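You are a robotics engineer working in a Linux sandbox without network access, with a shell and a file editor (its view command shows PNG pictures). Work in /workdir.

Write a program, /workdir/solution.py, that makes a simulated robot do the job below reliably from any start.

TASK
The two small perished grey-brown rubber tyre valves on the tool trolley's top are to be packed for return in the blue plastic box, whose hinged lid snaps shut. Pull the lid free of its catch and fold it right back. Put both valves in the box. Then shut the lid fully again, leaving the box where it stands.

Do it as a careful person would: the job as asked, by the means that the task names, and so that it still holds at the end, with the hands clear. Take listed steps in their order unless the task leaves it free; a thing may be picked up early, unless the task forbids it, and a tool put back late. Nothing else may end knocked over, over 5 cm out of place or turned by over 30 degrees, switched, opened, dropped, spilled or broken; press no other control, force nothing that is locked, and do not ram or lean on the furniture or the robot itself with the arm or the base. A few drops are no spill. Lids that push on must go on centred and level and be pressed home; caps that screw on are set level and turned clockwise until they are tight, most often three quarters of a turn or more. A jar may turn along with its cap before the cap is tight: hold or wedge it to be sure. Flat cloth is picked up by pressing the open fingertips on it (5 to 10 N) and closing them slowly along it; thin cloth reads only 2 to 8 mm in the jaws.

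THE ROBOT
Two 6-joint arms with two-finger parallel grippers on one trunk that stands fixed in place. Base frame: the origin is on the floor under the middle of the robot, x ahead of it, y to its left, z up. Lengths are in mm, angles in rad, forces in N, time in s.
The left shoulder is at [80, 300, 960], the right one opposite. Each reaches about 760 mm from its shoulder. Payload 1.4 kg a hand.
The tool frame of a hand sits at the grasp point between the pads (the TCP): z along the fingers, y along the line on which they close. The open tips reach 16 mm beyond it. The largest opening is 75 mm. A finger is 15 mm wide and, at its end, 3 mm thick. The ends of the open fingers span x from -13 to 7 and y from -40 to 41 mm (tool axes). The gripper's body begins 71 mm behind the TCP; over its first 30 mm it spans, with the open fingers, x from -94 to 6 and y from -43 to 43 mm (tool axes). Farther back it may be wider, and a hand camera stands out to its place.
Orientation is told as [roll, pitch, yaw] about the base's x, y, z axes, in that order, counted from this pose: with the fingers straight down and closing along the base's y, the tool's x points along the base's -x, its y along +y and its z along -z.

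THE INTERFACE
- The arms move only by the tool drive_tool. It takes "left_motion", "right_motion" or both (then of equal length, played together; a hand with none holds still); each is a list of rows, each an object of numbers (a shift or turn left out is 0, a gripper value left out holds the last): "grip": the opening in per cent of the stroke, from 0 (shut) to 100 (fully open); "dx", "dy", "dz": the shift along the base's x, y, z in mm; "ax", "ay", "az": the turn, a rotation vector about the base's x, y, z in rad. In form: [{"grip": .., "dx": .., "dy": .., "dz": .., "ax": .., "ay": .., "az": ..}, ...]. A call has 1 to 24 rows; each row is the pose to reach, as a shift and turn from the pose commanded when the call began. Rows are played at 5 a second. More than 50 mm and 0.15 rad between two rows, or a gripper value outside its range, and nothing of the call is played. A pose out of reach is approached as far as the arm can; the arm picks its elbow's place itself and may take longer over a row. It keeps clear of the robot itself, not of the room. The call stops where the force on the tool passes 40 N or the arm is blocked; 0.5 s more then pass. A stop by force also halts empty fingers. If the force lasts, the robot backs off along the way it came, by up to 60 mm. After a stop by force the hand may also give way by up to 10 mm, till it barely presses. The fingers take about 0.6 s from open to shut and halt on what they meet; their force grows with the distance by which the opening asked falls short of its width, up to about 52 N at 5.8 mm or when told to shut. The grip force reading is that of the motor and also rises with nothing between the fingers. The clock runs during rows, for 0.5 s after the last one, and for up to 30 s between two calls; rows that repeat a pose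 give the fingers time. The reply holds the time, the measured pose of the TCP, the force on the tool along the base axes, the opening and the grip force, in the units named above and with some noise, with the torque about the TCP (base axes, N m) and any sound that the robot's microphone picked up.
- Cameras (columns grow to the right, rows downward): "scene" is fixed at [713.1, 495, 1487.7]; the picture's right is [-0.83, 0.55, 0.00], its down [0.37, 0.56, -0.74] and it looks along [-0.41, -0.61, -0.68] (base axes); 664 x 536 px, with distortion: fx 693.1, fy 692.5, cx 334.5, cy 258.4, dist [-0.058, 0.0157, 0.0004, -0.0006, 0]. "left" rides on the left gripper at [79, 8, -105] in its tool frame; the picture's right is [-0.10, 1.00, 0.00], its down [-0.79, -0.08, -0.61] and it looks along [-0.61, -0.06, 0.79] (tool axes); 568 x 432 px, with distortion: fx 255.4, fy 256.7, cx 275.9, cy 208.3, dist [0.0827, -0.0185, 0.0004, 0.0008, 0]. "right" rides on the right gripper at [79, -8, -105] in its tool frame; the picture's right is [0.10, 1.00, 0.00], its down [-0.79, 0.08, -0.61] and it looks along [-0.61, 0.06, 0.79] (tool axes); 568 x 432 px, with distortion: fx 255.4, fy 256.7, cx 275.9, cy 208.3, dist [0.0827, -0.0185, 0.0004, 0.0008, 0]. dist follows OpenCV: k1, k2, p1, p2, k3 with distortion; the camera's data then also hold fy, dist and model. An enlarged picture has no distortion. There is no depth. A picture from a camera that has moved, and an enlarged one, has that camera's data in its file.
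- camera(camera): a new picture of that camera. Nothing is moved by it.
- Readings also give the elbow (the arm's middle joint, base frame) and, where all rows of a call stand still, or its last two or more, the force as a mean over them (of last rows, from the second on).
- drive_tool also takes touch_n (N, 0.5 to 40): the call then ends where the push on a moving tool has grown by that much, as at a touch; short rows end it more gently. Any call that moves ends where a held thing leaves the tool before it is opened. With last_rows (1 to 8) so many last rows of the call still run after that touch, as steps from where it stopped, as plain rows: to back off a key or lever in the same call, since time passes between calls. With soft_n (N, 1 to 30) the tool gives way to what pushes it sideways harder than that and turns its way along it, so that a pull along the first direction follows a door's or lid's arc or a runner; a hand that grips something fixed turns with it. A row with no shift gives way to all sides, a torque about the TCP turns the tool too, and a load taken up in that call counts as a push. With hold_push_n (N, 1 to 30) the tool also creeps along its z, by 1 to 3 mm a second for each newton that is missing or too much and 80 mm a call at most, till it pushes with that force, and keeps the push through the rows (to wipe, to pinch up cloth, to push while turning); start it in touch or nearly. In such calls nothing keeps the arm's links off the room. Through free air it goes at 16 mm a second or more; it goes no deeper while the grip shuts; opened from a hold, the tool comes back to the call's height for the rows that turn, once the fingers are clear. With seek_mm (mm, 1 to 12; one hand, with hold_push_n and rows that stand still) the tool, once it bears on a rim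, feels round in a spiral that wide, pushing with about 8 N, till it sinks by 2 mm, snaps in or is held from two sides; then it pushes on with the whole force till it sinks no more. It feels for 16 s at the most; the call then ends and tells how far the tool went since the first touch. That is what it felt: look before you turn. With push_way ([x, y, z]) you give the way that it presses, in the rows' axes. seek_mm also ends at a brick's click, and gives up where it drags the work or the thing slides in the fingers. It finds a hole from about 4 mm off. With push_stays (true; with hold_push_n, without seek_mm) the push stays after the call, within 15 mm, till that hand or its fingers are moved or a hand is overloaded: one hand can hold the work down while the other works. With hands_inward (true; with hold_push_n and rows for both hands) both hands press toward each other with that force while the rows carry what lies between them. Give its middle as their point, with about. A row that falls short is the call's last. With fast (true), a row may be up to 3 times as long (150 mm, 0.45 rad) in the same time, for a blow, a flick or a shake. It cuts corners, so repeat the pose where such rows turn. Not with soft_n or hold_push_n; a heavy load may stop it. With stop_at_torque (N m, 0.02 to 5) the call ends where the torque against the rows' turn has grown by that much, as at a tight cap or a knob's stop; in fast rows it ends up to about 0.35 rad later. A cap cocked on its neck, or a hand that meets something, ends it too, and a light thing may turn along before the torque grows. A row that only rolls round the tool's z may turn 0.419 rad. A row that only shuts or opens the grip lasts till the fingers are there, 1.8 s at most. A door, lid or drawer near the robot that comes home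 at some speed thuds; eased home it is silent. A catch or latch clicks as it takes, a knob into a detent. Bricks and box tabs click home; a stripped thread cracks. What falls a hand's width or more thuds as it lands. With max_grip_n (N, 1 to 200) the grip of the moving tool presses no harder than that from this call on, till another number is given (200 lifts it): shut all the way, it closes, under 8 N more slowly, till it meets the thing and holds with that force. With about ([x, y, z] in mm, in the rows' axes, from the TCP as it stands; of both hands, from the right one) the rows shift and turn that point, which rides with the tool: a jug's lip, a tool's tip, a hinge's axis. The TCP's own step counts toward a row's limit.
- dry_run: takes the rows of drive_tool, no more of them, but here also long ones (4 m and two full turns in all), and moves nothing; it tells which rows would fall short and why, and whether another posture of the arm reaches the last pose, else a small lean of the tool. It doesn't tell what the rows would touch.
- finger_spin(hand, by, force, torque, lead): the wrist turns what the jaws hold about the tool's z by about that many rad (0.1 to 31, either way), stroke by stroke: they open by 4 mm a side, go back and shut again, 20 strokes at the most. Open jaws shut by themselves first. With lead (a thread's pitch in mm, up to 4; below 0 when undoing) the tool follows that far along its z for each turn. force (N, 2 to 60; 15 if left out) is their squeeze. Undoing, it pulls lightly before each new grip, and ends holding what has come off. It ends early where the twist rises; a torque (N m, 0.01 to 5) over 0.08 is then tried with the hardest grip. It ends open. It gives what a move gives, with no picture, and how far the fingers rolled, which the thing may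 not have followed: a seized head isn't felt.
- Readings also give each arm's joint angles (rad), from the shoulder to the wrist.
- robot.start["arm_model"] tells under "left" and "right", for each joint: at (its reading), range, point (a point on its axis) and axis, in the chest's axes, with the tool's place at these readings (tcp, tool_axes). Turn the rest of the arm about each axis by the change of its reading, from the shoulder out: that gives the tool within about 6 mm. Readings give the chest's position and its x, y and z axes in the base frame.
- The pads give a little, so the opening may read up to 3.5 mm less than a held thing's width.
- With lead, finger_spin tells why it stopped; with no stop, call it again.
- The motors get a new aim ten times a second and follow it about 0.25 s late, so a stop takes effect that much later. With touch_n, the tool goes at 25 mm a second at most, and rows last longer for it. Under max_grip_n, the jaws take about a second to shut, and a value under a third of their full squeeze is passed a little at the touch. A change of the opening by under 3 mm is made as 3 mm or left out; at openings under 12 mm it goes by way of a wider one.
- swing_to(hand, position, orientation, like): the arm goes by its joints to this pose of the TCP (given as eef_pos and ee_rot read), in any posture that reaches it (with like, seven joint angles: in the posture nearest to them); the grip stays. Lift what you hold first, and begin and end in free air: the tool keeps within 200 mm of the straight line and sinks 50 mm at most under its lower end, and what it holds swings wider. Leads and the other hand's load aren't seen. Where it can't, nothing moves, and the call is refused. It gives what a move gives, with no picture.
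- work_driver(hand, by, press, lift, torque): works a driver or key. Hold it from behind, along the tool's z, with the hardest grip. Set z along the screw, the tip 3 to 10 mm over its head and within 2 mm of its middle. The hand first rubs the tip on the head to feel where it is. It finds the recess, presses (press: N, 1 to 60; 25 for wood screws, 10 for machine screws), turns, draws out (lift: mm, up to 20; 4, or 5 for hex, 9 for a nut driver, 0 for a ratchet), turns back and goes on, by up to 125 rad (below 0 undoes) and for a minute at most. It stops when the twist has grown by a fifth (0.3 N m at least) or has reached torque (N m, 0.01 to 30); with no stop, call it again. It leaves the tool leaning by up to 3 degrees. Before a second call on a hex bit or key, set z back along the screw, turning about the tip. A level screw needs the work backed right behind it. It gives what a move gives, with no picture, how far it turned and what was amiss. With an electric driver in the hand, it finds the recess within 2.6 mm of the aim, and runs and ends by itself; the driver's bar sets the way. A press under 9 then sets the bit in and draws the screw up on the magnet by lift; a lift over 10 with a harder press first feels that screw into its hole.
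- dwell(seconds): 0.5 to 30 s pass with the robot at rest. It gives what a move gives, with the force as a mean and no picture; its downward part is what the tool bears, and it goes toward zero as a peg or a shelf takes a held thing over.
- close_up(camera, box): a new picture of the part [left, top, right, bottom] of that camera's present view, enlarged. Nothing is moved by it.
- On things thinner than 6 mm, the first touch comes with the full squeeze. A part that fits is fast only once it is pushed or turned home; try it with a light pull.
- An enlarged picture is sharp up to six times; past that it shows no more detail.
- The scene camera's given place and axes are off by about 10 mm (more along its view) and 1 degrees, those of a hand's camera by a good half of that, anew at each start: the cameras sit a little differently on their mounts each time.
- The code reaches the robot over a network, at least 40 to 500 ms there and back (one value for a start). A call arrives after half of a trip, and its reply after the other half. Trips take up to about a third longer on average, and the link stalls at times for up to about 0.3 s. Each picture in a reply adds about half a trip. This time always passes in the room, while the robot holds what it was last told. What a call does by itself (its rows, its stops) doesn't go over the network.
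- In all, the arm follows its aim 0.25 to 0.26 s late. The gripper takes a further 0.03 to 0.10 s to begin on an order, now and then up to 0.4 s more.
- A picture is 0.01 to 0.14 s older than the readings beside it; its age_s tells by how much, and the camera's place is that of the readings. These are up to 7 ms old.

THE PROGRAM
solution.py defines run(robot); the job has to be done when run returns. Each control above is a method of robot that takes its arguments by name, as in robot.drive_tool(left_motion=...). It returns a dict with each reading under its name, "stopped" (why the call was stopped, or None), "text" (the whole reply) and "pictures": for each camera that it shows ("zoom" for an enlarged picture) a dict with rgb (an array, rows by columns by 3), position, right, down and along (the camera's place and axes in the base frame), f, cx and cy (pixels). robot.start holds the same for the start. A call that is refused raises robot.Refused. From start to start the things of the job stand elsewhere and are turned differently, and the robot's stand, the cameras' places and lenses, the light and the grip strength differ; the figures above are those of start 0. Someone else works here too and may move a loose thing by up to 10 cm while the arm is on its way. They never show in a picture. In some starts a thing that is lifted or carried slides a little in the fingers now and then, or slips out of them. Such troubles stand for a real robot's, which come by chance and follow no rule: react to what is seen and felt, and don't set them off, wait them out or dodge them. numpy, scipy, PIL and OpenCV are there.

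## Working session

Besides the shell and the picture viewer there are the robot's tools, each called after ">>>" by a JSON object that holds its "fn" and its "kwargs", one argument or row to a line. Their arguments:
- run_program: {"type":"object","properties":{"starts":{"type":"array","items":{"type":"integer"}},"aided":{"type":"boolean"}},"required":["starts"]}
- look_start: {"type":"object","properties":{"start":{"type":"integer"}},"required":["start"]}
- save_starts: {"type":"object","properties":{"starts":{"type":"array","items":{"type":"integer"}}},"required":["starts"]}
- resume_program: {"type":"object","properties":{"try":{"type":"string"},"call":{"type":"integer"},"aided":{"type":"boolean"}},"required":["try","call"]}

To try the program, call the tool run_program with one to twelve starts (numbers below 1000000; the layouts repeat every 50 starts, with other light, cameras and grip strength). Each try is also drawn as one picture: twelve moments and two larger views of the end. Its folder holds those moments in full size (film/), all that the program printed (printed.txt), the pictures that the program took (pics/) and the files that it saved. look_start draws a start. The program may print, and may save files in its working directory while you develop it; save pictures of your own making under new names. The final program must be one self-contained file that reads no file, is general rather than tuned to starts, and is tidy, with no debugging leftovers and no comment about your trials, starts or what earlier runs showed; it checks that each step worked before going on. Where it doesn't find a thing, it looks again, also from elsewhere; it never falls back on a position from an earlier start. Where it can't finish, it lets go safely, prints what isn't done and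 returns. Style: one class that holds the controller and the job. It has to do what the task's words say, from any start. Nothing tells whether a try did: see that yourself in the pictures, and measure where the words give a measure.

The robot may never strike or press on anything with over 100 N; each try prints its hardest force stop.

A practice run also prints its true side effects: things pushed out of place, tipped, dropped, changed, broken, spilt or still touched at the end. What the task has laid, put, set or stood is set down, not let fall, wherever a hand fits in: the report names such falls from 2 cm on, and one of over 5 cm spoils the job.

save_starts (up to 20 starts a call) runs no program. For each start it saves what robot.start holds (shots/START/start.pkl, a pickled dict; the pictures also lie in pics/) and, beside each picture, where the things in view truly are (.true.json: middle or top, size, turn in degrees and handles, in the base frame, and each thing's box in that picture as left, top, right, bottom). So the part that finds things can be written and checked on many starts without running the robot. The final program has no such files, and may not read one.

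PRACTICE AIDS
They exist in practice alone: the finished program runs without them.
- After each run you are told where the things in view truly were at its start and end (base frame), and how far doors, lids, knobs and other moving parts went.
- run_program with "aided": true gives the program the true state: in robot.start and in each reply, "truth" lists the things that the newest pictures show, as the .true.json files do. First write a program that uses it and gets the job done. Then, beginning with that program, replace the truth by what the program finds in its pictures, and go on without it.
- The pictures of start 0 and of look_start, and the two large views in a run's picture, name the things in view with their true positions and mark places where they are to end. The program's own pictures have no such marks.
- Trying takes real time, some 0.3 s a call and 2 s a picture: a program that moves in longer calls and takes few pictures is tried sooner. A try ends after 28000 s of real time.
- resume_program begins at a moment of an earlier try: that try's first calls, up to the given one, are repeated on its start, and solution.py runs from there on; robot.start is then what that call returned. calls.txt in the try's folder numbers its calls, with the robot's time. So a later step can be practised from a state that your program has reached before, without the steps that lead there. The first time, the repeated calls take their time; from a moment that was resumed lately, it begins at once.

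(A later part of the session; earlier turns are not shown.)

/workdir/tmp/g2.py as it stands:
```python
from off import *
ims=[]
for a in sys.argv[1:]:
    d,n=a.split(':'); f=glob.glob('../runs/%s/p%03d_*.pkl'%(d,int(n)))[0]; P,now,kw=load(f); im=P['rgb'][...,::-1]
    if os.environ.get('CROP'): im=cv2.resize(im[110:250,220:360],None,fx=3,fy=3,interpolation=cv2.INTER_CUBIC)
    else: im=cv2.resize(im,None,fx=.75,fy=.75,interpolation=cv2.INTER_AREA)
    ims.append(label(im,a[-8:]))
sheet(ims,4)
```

>>> {"fn": "run_program", "kwargs": {
  "starts": [57,75],
  "aided": true
}}

```text
start 57: the program ran to its end; ended at 282 s after 132 calls; force stops 0; side effects: none; picture: runs/051_start57/film.png
truly, at the start (base frame, mm): lunch box lid middle [478.0, 205.0, 837.0], turned to -0.0 degrees (shut 0.0, open 105.0); perished snap-in valve middle [523.0, -100.0, 779.0], turned -133.0 degrees; perished snap-in valve middle [523.0, -149.0, 779.0], turned -172.0 degrees; leak finder bottle middle [520.0, -245.0, 865.0], turned -110.0 degrees; lunch box middle [475.0, 206.0, 791.0], turned 78.0 degrees; fire hose nozzle middle [670.0, -465.0, 975.0], turned -90.0 degrees; paste brush middle [643.0, -73.0, 778.0], turned -98.0 degrees; sockets drawer middle [488.0, 45.0, 676.0], slid to 0.0 (shut 0.0, open 349.0); spanners drawer middle [488.0, 45.0, 601.0], slid to 0.0 (shut 0.0, open 349.0); long tyre lever middle [740.0, 45.0, 777.0], turned -88.0 degrees
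truly, at the end (base frame, mm): lunch box lid middle [498.0, 209.0, 837.0], turned to -0.0 degrees (shut 0.0, open 105.0); perished snap-in valve middle [523.0, -100.0, 779.0], turned -133.0 degrees; perished snap-in valve middle [523.0, -149.0, 779.0], turned -172.0 degrees; leak finder bottle middle [520.0, -245.0, 865.0], turned -110.0 degrees; lunch box middle [495.0, 209.0, 792.0], turned 78.0 degrees
truly, parts that move: lunch box lid turns from 0 (shut) to 105 (open) degrees: -0 at the start, -0 to 105 on the way, -0 at the end; sockets drawer slides from 0 (shut) to 349 (open) mm: 0 at the start, 0 to 0 on the way, 0 at the end; spanners drawer slides from 0 (shut) to 349 (open) mm: 0 at the start, 0 to 0 on the way, 0 at the end; valves drawer slides from 0 (shut) to 349 (open) mm: 0 at the start, 0 to 0 on the way, 0 at the end; found parts drawer slides from 0 (shut) to 120 (open) mm: 0 at the start, 0 to 0 on the way, 0 at the end; air tools drawer slides from 0 (shut) to 349 (open) mm: 0 at the start, 0 to 0 on the way, 0 at the end; green air seal drawer slides from 0 (shut) to 120 (open) mm: -0 at the start, -0 to -0 on the way, -0 at the end; purple hub ring drawer slides from 0 (shut) to 120 (open) mm: 0 at the start, 0 to 0 on the way, 0 at the end
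open 85 BOX [ 497.  239. -102.] tilt [0] LID [105.0]
click True 0.0 BOX [ 497.  238. -101.] tilt [0] LID [-0.0]

start 75: the program ran to its end; ended at 216 s after 119 calls; force stops 2, the hardest at 49 N; side effects: lunch box was pushed out of place; picture: runs/051_start75/film.png
truly, at the start (base frame, mm): lunch box lid middle [460.0, 167.0, 837.0], turned to -0.0 degrees (shut 0.0, open 105.0); perished snap-in valve middle [473.0, -100.0, 779.0], turned -133.0 degrees; perished snap-in valve middle [473.0, -149.0, 779.0], turned -172.0 degrees; leak finder bottle middle [470.0, -245.0, 865.0], turned -110.0 degrees; lunch box middle [461.0, 170.0, 791.0], turned -20.0 degrees; sockets drawer middle [438.0, 45.0, 676.0], slid to 0.0 (shut 0.0, open 349.0); fire hose nozzle middle [620.0, -465.0, 975.0], turned -90.0 degrees; paste brush middle [593.0, -73.0, 778.0], turned -98.0 degrees; spanners drawer middle [438.0, 45.0, 601.0], slid to 0.0 (shut 0.0, open 349.0); long tyre lever middle [690.0, 45.0, 777.0], turned -88.0 degrees
truly, at the end (base frame, mm): lunch box lid middle [467.0, 103.0, 840.0], turned to 2.6 degrees (shut 0.0, open 105.0); perished snap-in valve middle [473.0, -100.0, 779.0], turned -133.0 degrees; perished snap-in valve middle [473.0, -149.0, 779.0], turned -172.0 degrees; leak finder bottle middle [470.0, -245.0, 865.0], turned -110.0 degrees; lunch box middle [467.0, 104.0, 792.0], turned -15.0 degrees; sockets drawer middle [438.0, 45.0, 676.0], slid to 0.0 (shut 0.0, open 349.0); paste brush middle [593.0, -73.0, 778.0], turned -98.0 degrees; fire hose nozzle middle [620.0, -465.0, 975.0], turned -90.0 degrees; long tyre lever middle [690.0, 45.0, 777.0], turned -88.0 degrees
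truly, parts that move: lunch box lid turns from 0 (shut) to 105 (open) degrees: -0 at the start, -0 to 61.4 on the way, 2.6 at the end; sockets drawer slides from 0 (shut) to 349 (open) mm: 0 at the start, 0 to 0 on the way, 0 at the end; spanners drawer slides from 0 (shut) to 349 (open) mm: 0 at the start, 0 to 0 on the way, 0 at the end; fire hose door turns from 0 (shut) to 70 (open) degrees: 0 at the start, 0 to 0 on the way, 0 at the end; valves drawer slides from 0 (shut) to 349 (open) mm: 0 at the start, 0 to 0 on the way, 0 at the end; air tools drawer slides from 0 (shut) to 349 (open) mm: 0 at the start, 0 to 0 on the way, 0 at the end; found parts drawer slides from 0 (shut) to 120 (open) mm: 0 at the start, 0 to 0 on the way, 0 at the end; small tube patch drawer slides from 0 (shut) to 120 (open) mm: 0 at the start, 0 to 0 on the way, 0 at the end
EXC Failed('the box could not be turned within reach of the hands') present_box 896
```

```bash
cd /workdir; cat > tmp/lg.sh <<'E'
#!/bin/bash
sed -E 's/R tip//; s/gap 0.0//; s/\.0,/,/g; s/ +/ /g; s/\[ /[/g; s/\. / /g; s/\.\]/]/g; s/\| L tip/|L/; s/est err/err/; s/ -> \|/ |/; s/-> True/ok/; s/ True / /' /workdir/runs/$1/log.txt | cut -c1-${W:-175}
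E
chmod +x tmp/lg.sh; tmp/lg.sh 051_start75 | head -60; tmp/lg.sh 051_start57 | grep -v lean
```

```text
[29 t50] survey[] | err [0.8 3 0.8] sd [6.3 6.4 1.4] | BOX [461 170 -110] tilt [0] LID [-0.0]
[29 t50] present_box[] | err [0.8 3 0.8] sd [6.3 6.4 1.4] | BOX [461 170 -110] tilt [0] LID [-0.0]
[37 t65] stand_peg[] | err [1 2.8 0.6] sd [7 6.9 1.2] | BOX [461 170 -110] tilt [0] LID [-0.0]
41 tuck [61.4 -2.2 36.4] th 69 F [3 -0.1 -2.4] |L [-71.2 -3.9 -1.7] F [-1.7 -0.2 27.1] BOX [464 176 -109] tilt [0] LID [-0.0]
42 lean [0, 44, 74, 3] [60.2 0.1 45.4] th 74 F [2 0.1 2.1] |L [-70.6 -3.7 -0.6] F [-2.4 1.3 22.2] BOX [465 177 -109] tilt [3] LID [-0.0]
43 lean [-2, 52, 78, 6] [56.3 -0.3 55.7] th 78 F [3.6 -0.1 1.7] |L [-69.8 -5.8 -0.5] F [-3.9 2 22.8] BOX [465 178 -109] tilt [7] LID [-0.0]
44 lean [-3, 66, 84, 7] [53.1 -0.3 62.4] th 83 F [7.4 -0.7 2.3] |L [-69.8 -5.9 -0.9] F [-3 -1 23.8] BOX [465 180 -109] tilt [10] LID [-0.0]
45 lean [0, 83, 90, 6.0] [51.9 -1.2 73.1] th 88 F [1.6 1.5 -0.4] |L [-70.1 -5.6 -0.8] F [-3.4 -1.2 24.9] BOX [465 180 -109] tilt [13] LID [0.0]
46 lean [0, 83, 90, 10.0] [51.5 -0.5 72.1] th 88 F [10 -1.2 4.6] |L [-69.4 -6.4 -1.1] F [-6.7 2.7 21.6] BOX [465 180 -109] tilt [12] LID [0.0]
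47 lean [0, 83, 90, 19.0] [49.7 -1.2 73.1] th 88 F [17.6 -1.2 4.1] |L [-67.7 -7 -1.3] F [-9.9 -2.5 23.4] BOX [465 180 -109] tilt [13] LID [0.0]
48 lean [0, 83, 90, 32.0] [48.1 -1.5 71.9] th 87 F [29.8 0.5 5.8] |L [-64.7 -8 0 ] F [-16.8 3.1 20.6] BOX [466 180 -109] tilt [12] LID [0.0]
49 lean [0, 84, 90, 33.0] [48 -1 70.8] th 88 F [30.4 -0.8 9.8] |L [-64.6 -7.9 0 ] F [-19.5 4 21 ] BOX [466 181 -108] tilt [12] LID [0.0]
50 lean [0, 80, 90, 33.0] [47 -0.2 80.5] th 90 gap 23.5 F [32.7 -1.7 9.8] |L [-66.4 -7 0.5] F [-16 -5.2 20.8] BOX [467 182 -108] tilt [11] LID [2.6]
51 lean [9, 43, 74, 3] [55.2 0.6 54.3] th 76 gap 24.1 F [2 0.5 -1.3] |L [-75.5 -4.4 -0.7] F [-2.5 -2.1 21.6] BOX [466 181 -108] tilt [0] LID [2.5]
52 follow_tab [64 -0.7 70.3] th 83 gap 24.1 F [5 -0.9 3.2] |L [-61.4 -3.8 -0.7] F [-2.4 -2.9 21.9] BOX [465 180 -109] tilt [0] LID [8.9]
54 lift_peg [63.5 -2.2 69.5] th 83 gap 24.1 F [3.7 -1.5 3.6] |L [-131 -2 248.6] F [-1.2 3.3 2.1] BOX [465 181 -109] tilt [0] LID [5.6]
55 follow_tab [-89.4 0.8 166.5] th 86 gap 24.4 F [7.3 -1.4 1.4] |L [-131 -2 248.7] F [-1.6 3.9 2.4] BOX [476 229 -120] tilt [0] LID [61.4]
[56 t99] raise_lid[31] | err [8.1 37 28.3] sd [17.3 17.1 5.3] | BOX [459 150 -138] tilt [0] LID [49.1]
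[59 t107] locate[(105, 0, 2.6, 60, 66, 72, 78, 85.0)] | err [4.1 14.4 0 ] sd [9.9 9.6 0.7] | BOX [459 148 -137] tilt [0] LID [2.6]
[59 t107] work_spot[] -> [460 160 -108] | err [4.1 14.4 0 ] sd [9.9 9.6 0.7] | BOX [459 148 -137] tilt [0] LID [2.6]
[66 t121] slide[(180, 0), '.'] | err [-2 3.9 0.3] sd [6.4 6.2 0.6] | BOX [469 156 -114] tilt [0] LID [2.6]
[66 t121] present_box[] | err [-2 3.9 0.3] sd [6.4 6.2 0.6] | BOX [469 156 -114] tilt [0] LID [2.6]
[74 t135] stand_peg[] | err [-1.9 4 0.4] sd [7 6.8 1.1] | BOX [469 156 -114] tilt [0] LID [2.6]
78 tuck [57.5 -0.2 40.6] th 70 F [1.9 0.8 -1.6] |L [-72.5 -5 -1.3] F [-1.4 0.8 27.4] BOX [473 165 -113] tilt [0] LID [2.6]
79 lean [0, 44, 74, 3] [52.8 1.6 52.7] th 75 F [-0.6 0.2 1.9] |L [-66.6 -13.8 -1.6] F [-2.7 2.1 25.5] BOX [472 161 -112] tilt [0] LID [6.3]
80 lean [-2, 52, 78, 6] [43.4 -0.5 61.1] th 79 F [3.4 -1.2 1.6] |L [-66.9 -12.9 -0.5] F [-5.4 3.9 22 ] BOX [472 161 -112] tilt [0] LID [10.3]
81 lean [-3, 66, 84, 7] [34.3 0 71.2] th 84 F [3.2 -1.8 2.6] |L [-67.1 -12 -0.7] F [-3 -2.8 25.5] BOX [472 161 -112] tilt [0] LID [14.6]
82 lean [0, 83, 90, 6.0] [29.9 -0.2 79.6] th 89 F [4.5 -1.2 4.6] |L [-66.8 -13.1 -0.6] F [-5.9 2.7 22.5] BOX [472 161 -112] tilt [0] LID [17.7]
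83 lean [0, 80, 90, 8.0] [24.7 -2.8 75.4] th 89 F [3.8 -0.7 3.2] |L [-66.5 -12.6 -1.1] F [-4.5 -1.4 26.2] BOX [472 161 -112] tilt [0] LID [16.8]
84 lean [0, 79, 90, 21.0] [7.7 -9.7 64 ] th 87 F [2.9 -2 2.2] |L [-64.1 -13 0.1] F [-9.4 -0.1 22.1] BOX [472 161 -112] tilt [0] LID [16.1]
85 lean [0, 83, 90, 43.0] [-21.8 -6.7 79.3] th 87 F [15.5 -1.4 5.1] |L [-54 -13.6 1.1] F [-17.3 1.4 21.2] BOX [472 156 -110] tilt [2] LID [25.1]
86 lean [0, 80, 90, 43.0] [-41.2 3.3 77.3] th 87 F [25.7 -0.8 13.8] |L [-69.7 -12.7 0.2] F [-20.2 -2.7 22.5] BOX [492 167 -111] tilt [2] LID [25.1]
 !! call 87 ['stopped in row 2 (right hand): the force on the tool passed its limit at 49 N (the readings are from after the stop); the commanded pose is now the me']
87 lean [0, 76, 90, 43.0] False [-49.2 2 76.2] th 88 gap 19.1 F [-2.3 2.4 -2.9] |L [-89.6 -6.6 3.7] F [-3.5 2.1 -0.1] BOX [501 177 -110] tilt [0] LID [29.3]
89 lift_peg [123 0.3 54.8] th 58 gap 19.1 F [-2.6 0.8 -2.4] |L [-140.3 -4.9 244.8] F [-4.8 7.5 3.6] BOX [466 104 -108] tilt [0] LID [10.9]
[89 t161] raise_lid[34] | err [2.3 57.7 -5.7] sd [16.5 16.3 5.1] | BOX [466 104 -108] tilt [0] LID [10.9]
[92 t168] locate[(105, 0, 2.6, 60, 66, 72, 78, 85.0)] | err [-0.3 18.4 0.6] sd [9.8 9.5 0.6] | BOX [466 103 -108] tilt [0] LID [2.6]
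[92 t168] present_box[] | err [-0.3 18.4 0.6] sd [9.8 9.5 0.6] | BOX [466 103 -108] tilt [0] LID [2.6]
[100 t182] stand_peg[] | err [-3.6 6.6 0.7] sd [8.2 7.3 1.1] | BOX [466 103 -108] tilt [0] LID [2.6]
106 tuck [62.5 5.3 33.4] th 69 F [4.3 -0.6 -3 ] |L [-66.7 -1.7 -1 ] F [-2.5 -1.5 26.5] BOX [469 107 -106] tilt [0] LID [2.6]
107 lean [0, 44, 74, 3] [61.3 4.4 43 ] th 73 F [1.4 -0.3 1.8] |L [-64.5 -4.1 0.2] F [-4.8 2.5 22.9] BOX [469 107 -106] tilt [5] LID [2.6]
108 lean [-2, 52, 78, 6] [58.1 4.5 50.7] th 78 F [4.6 -0.8 3.2] |L [-64.3 -2.8 -0.1] F [-3.5 -2.1 25.7] BOX [469 109 -106] tilt [8] LID [2.6]
109 lean [-3, 66, 84, 7] [53.1 4.6 62.3] th 83 F [8.4 -2.3 2.9] |L [-63.9 -3 0.3] F [-5.8 2 22 ] BOX [470 111 -106] tilt [13] LID [2.6]
110 lean [0, 83, 90, 6.0] [51.8 4.9 71.5] th 88 F [5.8 -0.8 2 ] |L [-64.3 -2.2 -0.2] F [-4.6 -4.3 25.9] BOX [469 110 -106] tilt [17] LID [2.6]
111 lean [0, 84, 90, 7.0] [51.5 4.9 71.8] th 88 F [5.4 2.5 -2.2] |L [-64.3 -2.2 0.3] F [-4.7 0.1 22.8] BOX [469 110 -106] tilt [17] LID [2.6]
112 lean [0, 84, 90, 19.0] [50 4.4 70.9] th 87 F [14.7 3.5 -1.4] |L [-61.7 -4.2 -0.1] F [-11.3 4.2 22.2] BOX [470 111 -106] tilt [17] LID [2.6]
113 lean [0, 85, 90, 39.0] [45.9 4.9 69.8] th 87 F [32.9 0.4 5.3] |L [-57.7 -4.5 1 ] F [-22 -2.7 23.5] BOX [472 113 -105] tilt [16] LID [2.6]
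 !! call 114 ['stopped in row 2 (right hand): the force on the tool passed its limit at 40 N (the readings are from after the stop); the commanded pose is now the me']
114 lean [0, 87, 90, 40.0] False [50.3 4.3 72.6] th 87 F [1.8 1.9 -1 ] |L [-66 -1.1 5.6] F [-3 0.6 2.9] BOX [470 112 -105] tilt [11] LID [2.6]
116 lift_peg [115.3 -0.7 60 ] th 60 F [-0.8 1.1 -1.6] |L [-128.9 -6.2 250.5] F [-0.2 3.3 0.6] BOX [467 104 -105] tilt [0] LID [2.6]
[116 t207] raise_lid[35] | err [-3.9 7.5 -2.3] sd [17.1 16.5 5 ] | BOX [467 104 -105] tilt [0] LID [2.6]
[119 t215] locate[(105, 0, 2.6, 60, 66, 72, 78, 85.0)] | err [-2.1 9.4 -0.1] sd [10.7 9.8 0.6] | BOX [467 104 -105] tilt [0] LID [2.6]
[119 t215] work_spot[] -> [460 110 -108] | err [-2.1 9.4 -0.1] sd [10.7 9.8 0.6] | BOX [467 104 -105] tilt [0] LID [2.6]
[119 t215] work_spot[] -> [460 110 -108] | err [-2.1 9.4 -0.1] sd [10.7 9.8 0.6] | BOX [467 104 -105] tilt [0] LID [2.6]
[119 t215] work_spot[] -> [460 110 -108] | err [-2.1 9.4 -0.1] sd [10.7 9.8 0.6] | BOX [467 104 -105] tilt [0] LID [2.6]
Traceback (most recent call last):
 File "/workdir/job.py", line 1001, in open_lid
 self.present_box()
 ~~~~~~~~~~~~~~~~^^
 File "/workdir/dev.py", line 57, in g
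[29 t55] survey[] | err [7.2 0.3 1.3] sd [6.4 6.4 1.1] | BOX [475 206 -12] tilt [0] LID [-0.0]
[29 t55] work_spot[] -> [510 210 -108] | err [7.2 0.3 1.3] sd [6.4 6.4 1.1] | BOX [475 206 -12] tilt [0] LID [-0.0]
[36 t74] slide[(90, 0), '.'] | err [4.9 -0.3 1.6] sd [6 6.1 0.7] | BOX [503 218 -53] tilt [0] LID [-0.0]
[43 t91] slide[(180, 0), '.'] | err [17.4 2.4 1.4] sd [5.8 5.7 0.7] | BOX [494 210 -90] tilt [0] LID [-0.0]
[49 t102] slide[(180, 0), '.'] | err [18.5 2.6 1.3] sd [5.3 5.2 0.6] | BOX [492 209 -98] tilt [0] LID [-0.0]
[55 t113] slide[(180, 0), '.'] | err [18.7 1.9 1.4] sd [4.9 4.8 0.6] | BOX [491 211 -103] tilt [0] LID [-0.0]
[55 t113] present_box[] | err [18.7 1.9 1.4] sd [4.9 4.8 0.6] | BOX [491 211 -103] tilt [0] LID [-0.0]
[61 t126] stand_peg[] | err [17.6 1.9 1.8] sd [5.7 5.7 1.1] | BOX [491 211 -103] tilt [0] LID [-0.0]
67 tuck [60.1 -2.1 39.1] th 70 F [2.2 -1.3 -2.8] |L [-71.9 -2.6 -6.8] F [-1.3 0.4 26.2] BOX [493 221 -102] tilt [0] LID [-0.0]
78 follow_tab [65.2 -0.3 65.2] th 83 gap 24.1 F [6.5 -3.8 4.8] |L [-56.9 -3.7 -5.4] F [-3.5 0.1 22.7] BOX [495 226 -101] tilt [7] LID [7.5]
80 lift_peg [63.6 -3 64.5] th 83 gap 24.1 F [4 -2.7 2.7] |L [-126.3 -0.3 248.3] F [-2 3.1 1.2] BOX [494 231 -102] tilt [0] LID [13.5]
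81 follow_tab [-91.1 -1.4 164.7] th 86 gap 24.1 F [8.4 -4.9 0.3] |L [-126.3 -0.3 248.3] F [-1.8 3.4 1.2] BOX [497 239 -102] tilt [0] LID [105.0]
[82 t165] raise_lid[31] | err [15.3 -7 0.5] sd [16.8 16.7 5.3] | BOX [497 239 -102] tilt [0] LID [105.0]
[85 t173] locate[(105, 0, 2.6, 60, 66, 72, 78, 85.0)] | err [1.5 -3.8 0.6] sd [8.6 8.5 0.5] | BOX [497 239 -102] tilt [0] LID [105.0]
open 85 BOX [497 239 -102] tilt [0] LID [105.0]
[97 t208] lower_lid[] | err [1.5 -2.8 -0.4] sd [11.8 11.6 2.7] | BOX [497 238 -101] tilt [0] LID [2.6]
[102 t217] locate[(105, 0, 2.6, 60, 66, 72, 78, 85.0)] | err [4.4 -1.3 0.4] sd [8.7 8.5 0.5] | BOX [497 238 -101] tilt [0] LID [2.6]
 !! call 106 ['heard: click']
[107 t227] press_lid[] ok | err [4.4 -1.3 0.4] sd [9.6 9.4 1.4] | BOX [497 238 -101] tilt [0] LID [-0.0]
[110 t230] locate[(105, 0, 2.6, 60, 66, 72, 78, 85.0)] | err [5.4 0.4 0.6] sd [8.7 8.5 0.5] | BOX [497 238 -101] tilt [0] LID [-0.0]
click 0.0 BOX [497 238 -101] tilt [0] LID [-0.0]
[110 t230] work_spot[] -> [510 240 -108] | err [5.4 0.4 0.6] sd [8.7 8.5 0.5] | BOX [497 238 -101] tilt [0] LID [-0.0]
[117 t245] slide[(180, 0), '.'] | err [-0.5 -4.3 0.3] sd [6.8 6.8 0.5] | BOX [510 248 -68] tilt [0] LID [-0.0]
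[124 t259] slide[(180, 1), '.'] | err [-1.8 -7.5 -0.1] sd [6.2 6.2 0.5] | BOX [518 247 -32] tilt [0] LID [-0.0]
[131 t277] slide[(90, 0), '.'] | err [-2.8 -6.7 1.1] sd [5.6 5.6 0.4] | BOX [495 209 -12] tilt [0] LID [-0.0]
```

```bash
cd /workdir/tmp; python g2.py 051_start75:{39,53,77} 051_start57:79; ls ../runs/051_start75/film | head -20
```

```text
00_0s.png
01_19s.png
02_33s.png
03_57s.png
04_67s.png
05_84s.png
06_98s.png
07_121s.png
08_136s.png
09_161s.png
10_184s.png
11_216s.pngTraceback (most recent call last):
  File "/workdir/tmp/g2.py", line 4, in <module>
    d,n=a.split(':'); f=glob.glob('../runs/%s/p%03d_*.pkl'%(d,int(n)))[0]; P,now,kw=load(f); im=P['rgb'][...,::-1]
                        ~~~~~~~~~~~~~~~~~~~~~~~~~~~~~~~~~~~~~~~~~~~~~~^^^
IndexError: list index out of range
```

View /workdir/tmp/m.png

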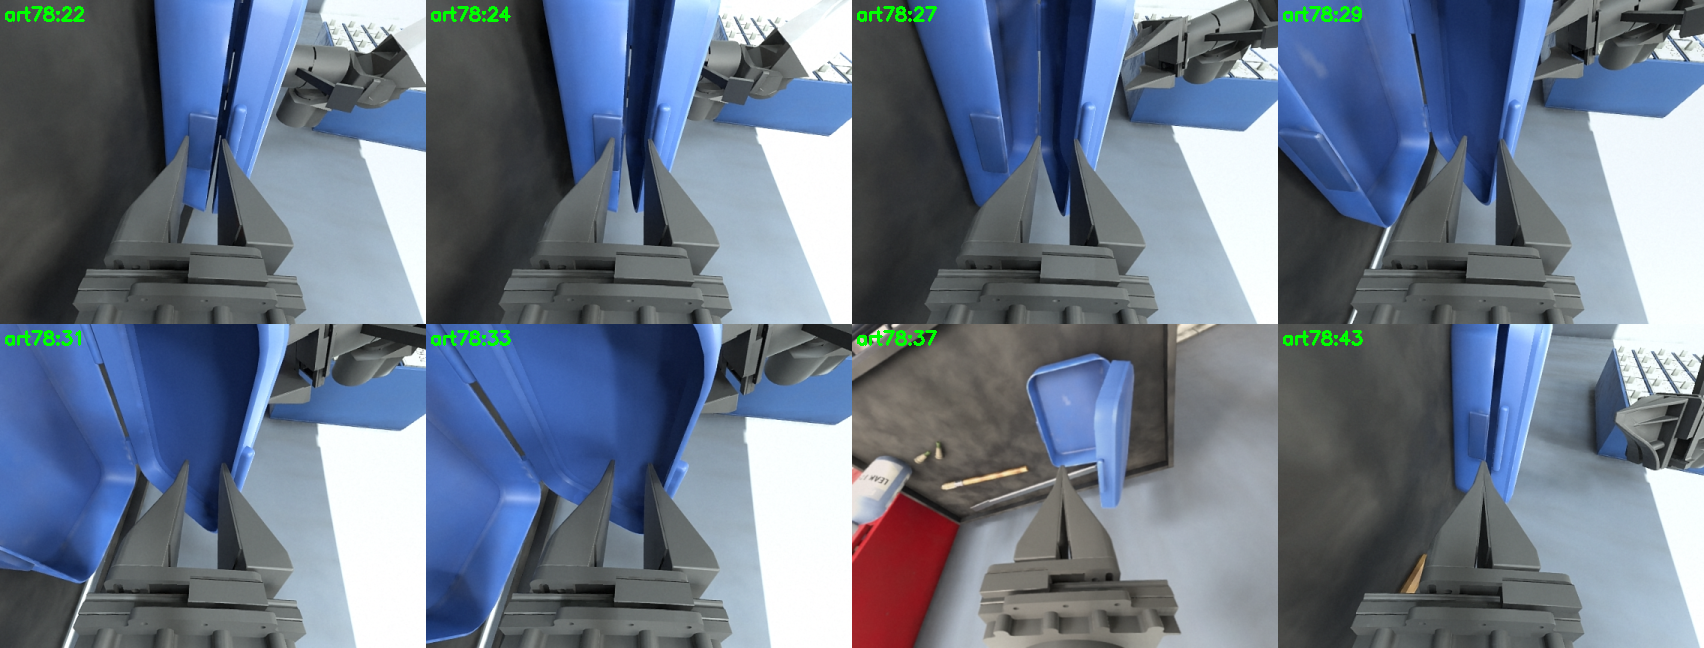

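```bash
cd /workdir/tmp; python g2.py 051_start75:{39,53,76,88}
```

```text
Traceback (most recent call last):
  File "/workdir/tmp/g2.py", line 4, in <module>
    d,n=a.split(':'); f=glob.glob('../runs/%s/p%03d_*.pkl'%(d,int(n)))[0]; P,now,kw=load(f); im=P['rgb'][...,::-1]
                        ~~~~~~~~~~~~~~~~~~~~~~~~~~~~~~~~~~~~~~~~~~~~~~^^^
IndexError: list index out of range
```

```bash
cd /workdir/tmp; ls ../runs/051_start75/ | grep '_r' | tr '\n' ' '; python g2.py 051_start75:{39,53,76} 051_start57:79 && echo ok
```

```text
p003_r.pkl p006_r.pkl p025_r.pkl p027_r.pkl p029_r.pkl p032_r.pkl p039_r.pkl p053_r.pkl p062_r.pkl p066_r.pkl p069_r.pkl p076_r.pkl p095_r.pkl p102_r.pkl ok
```

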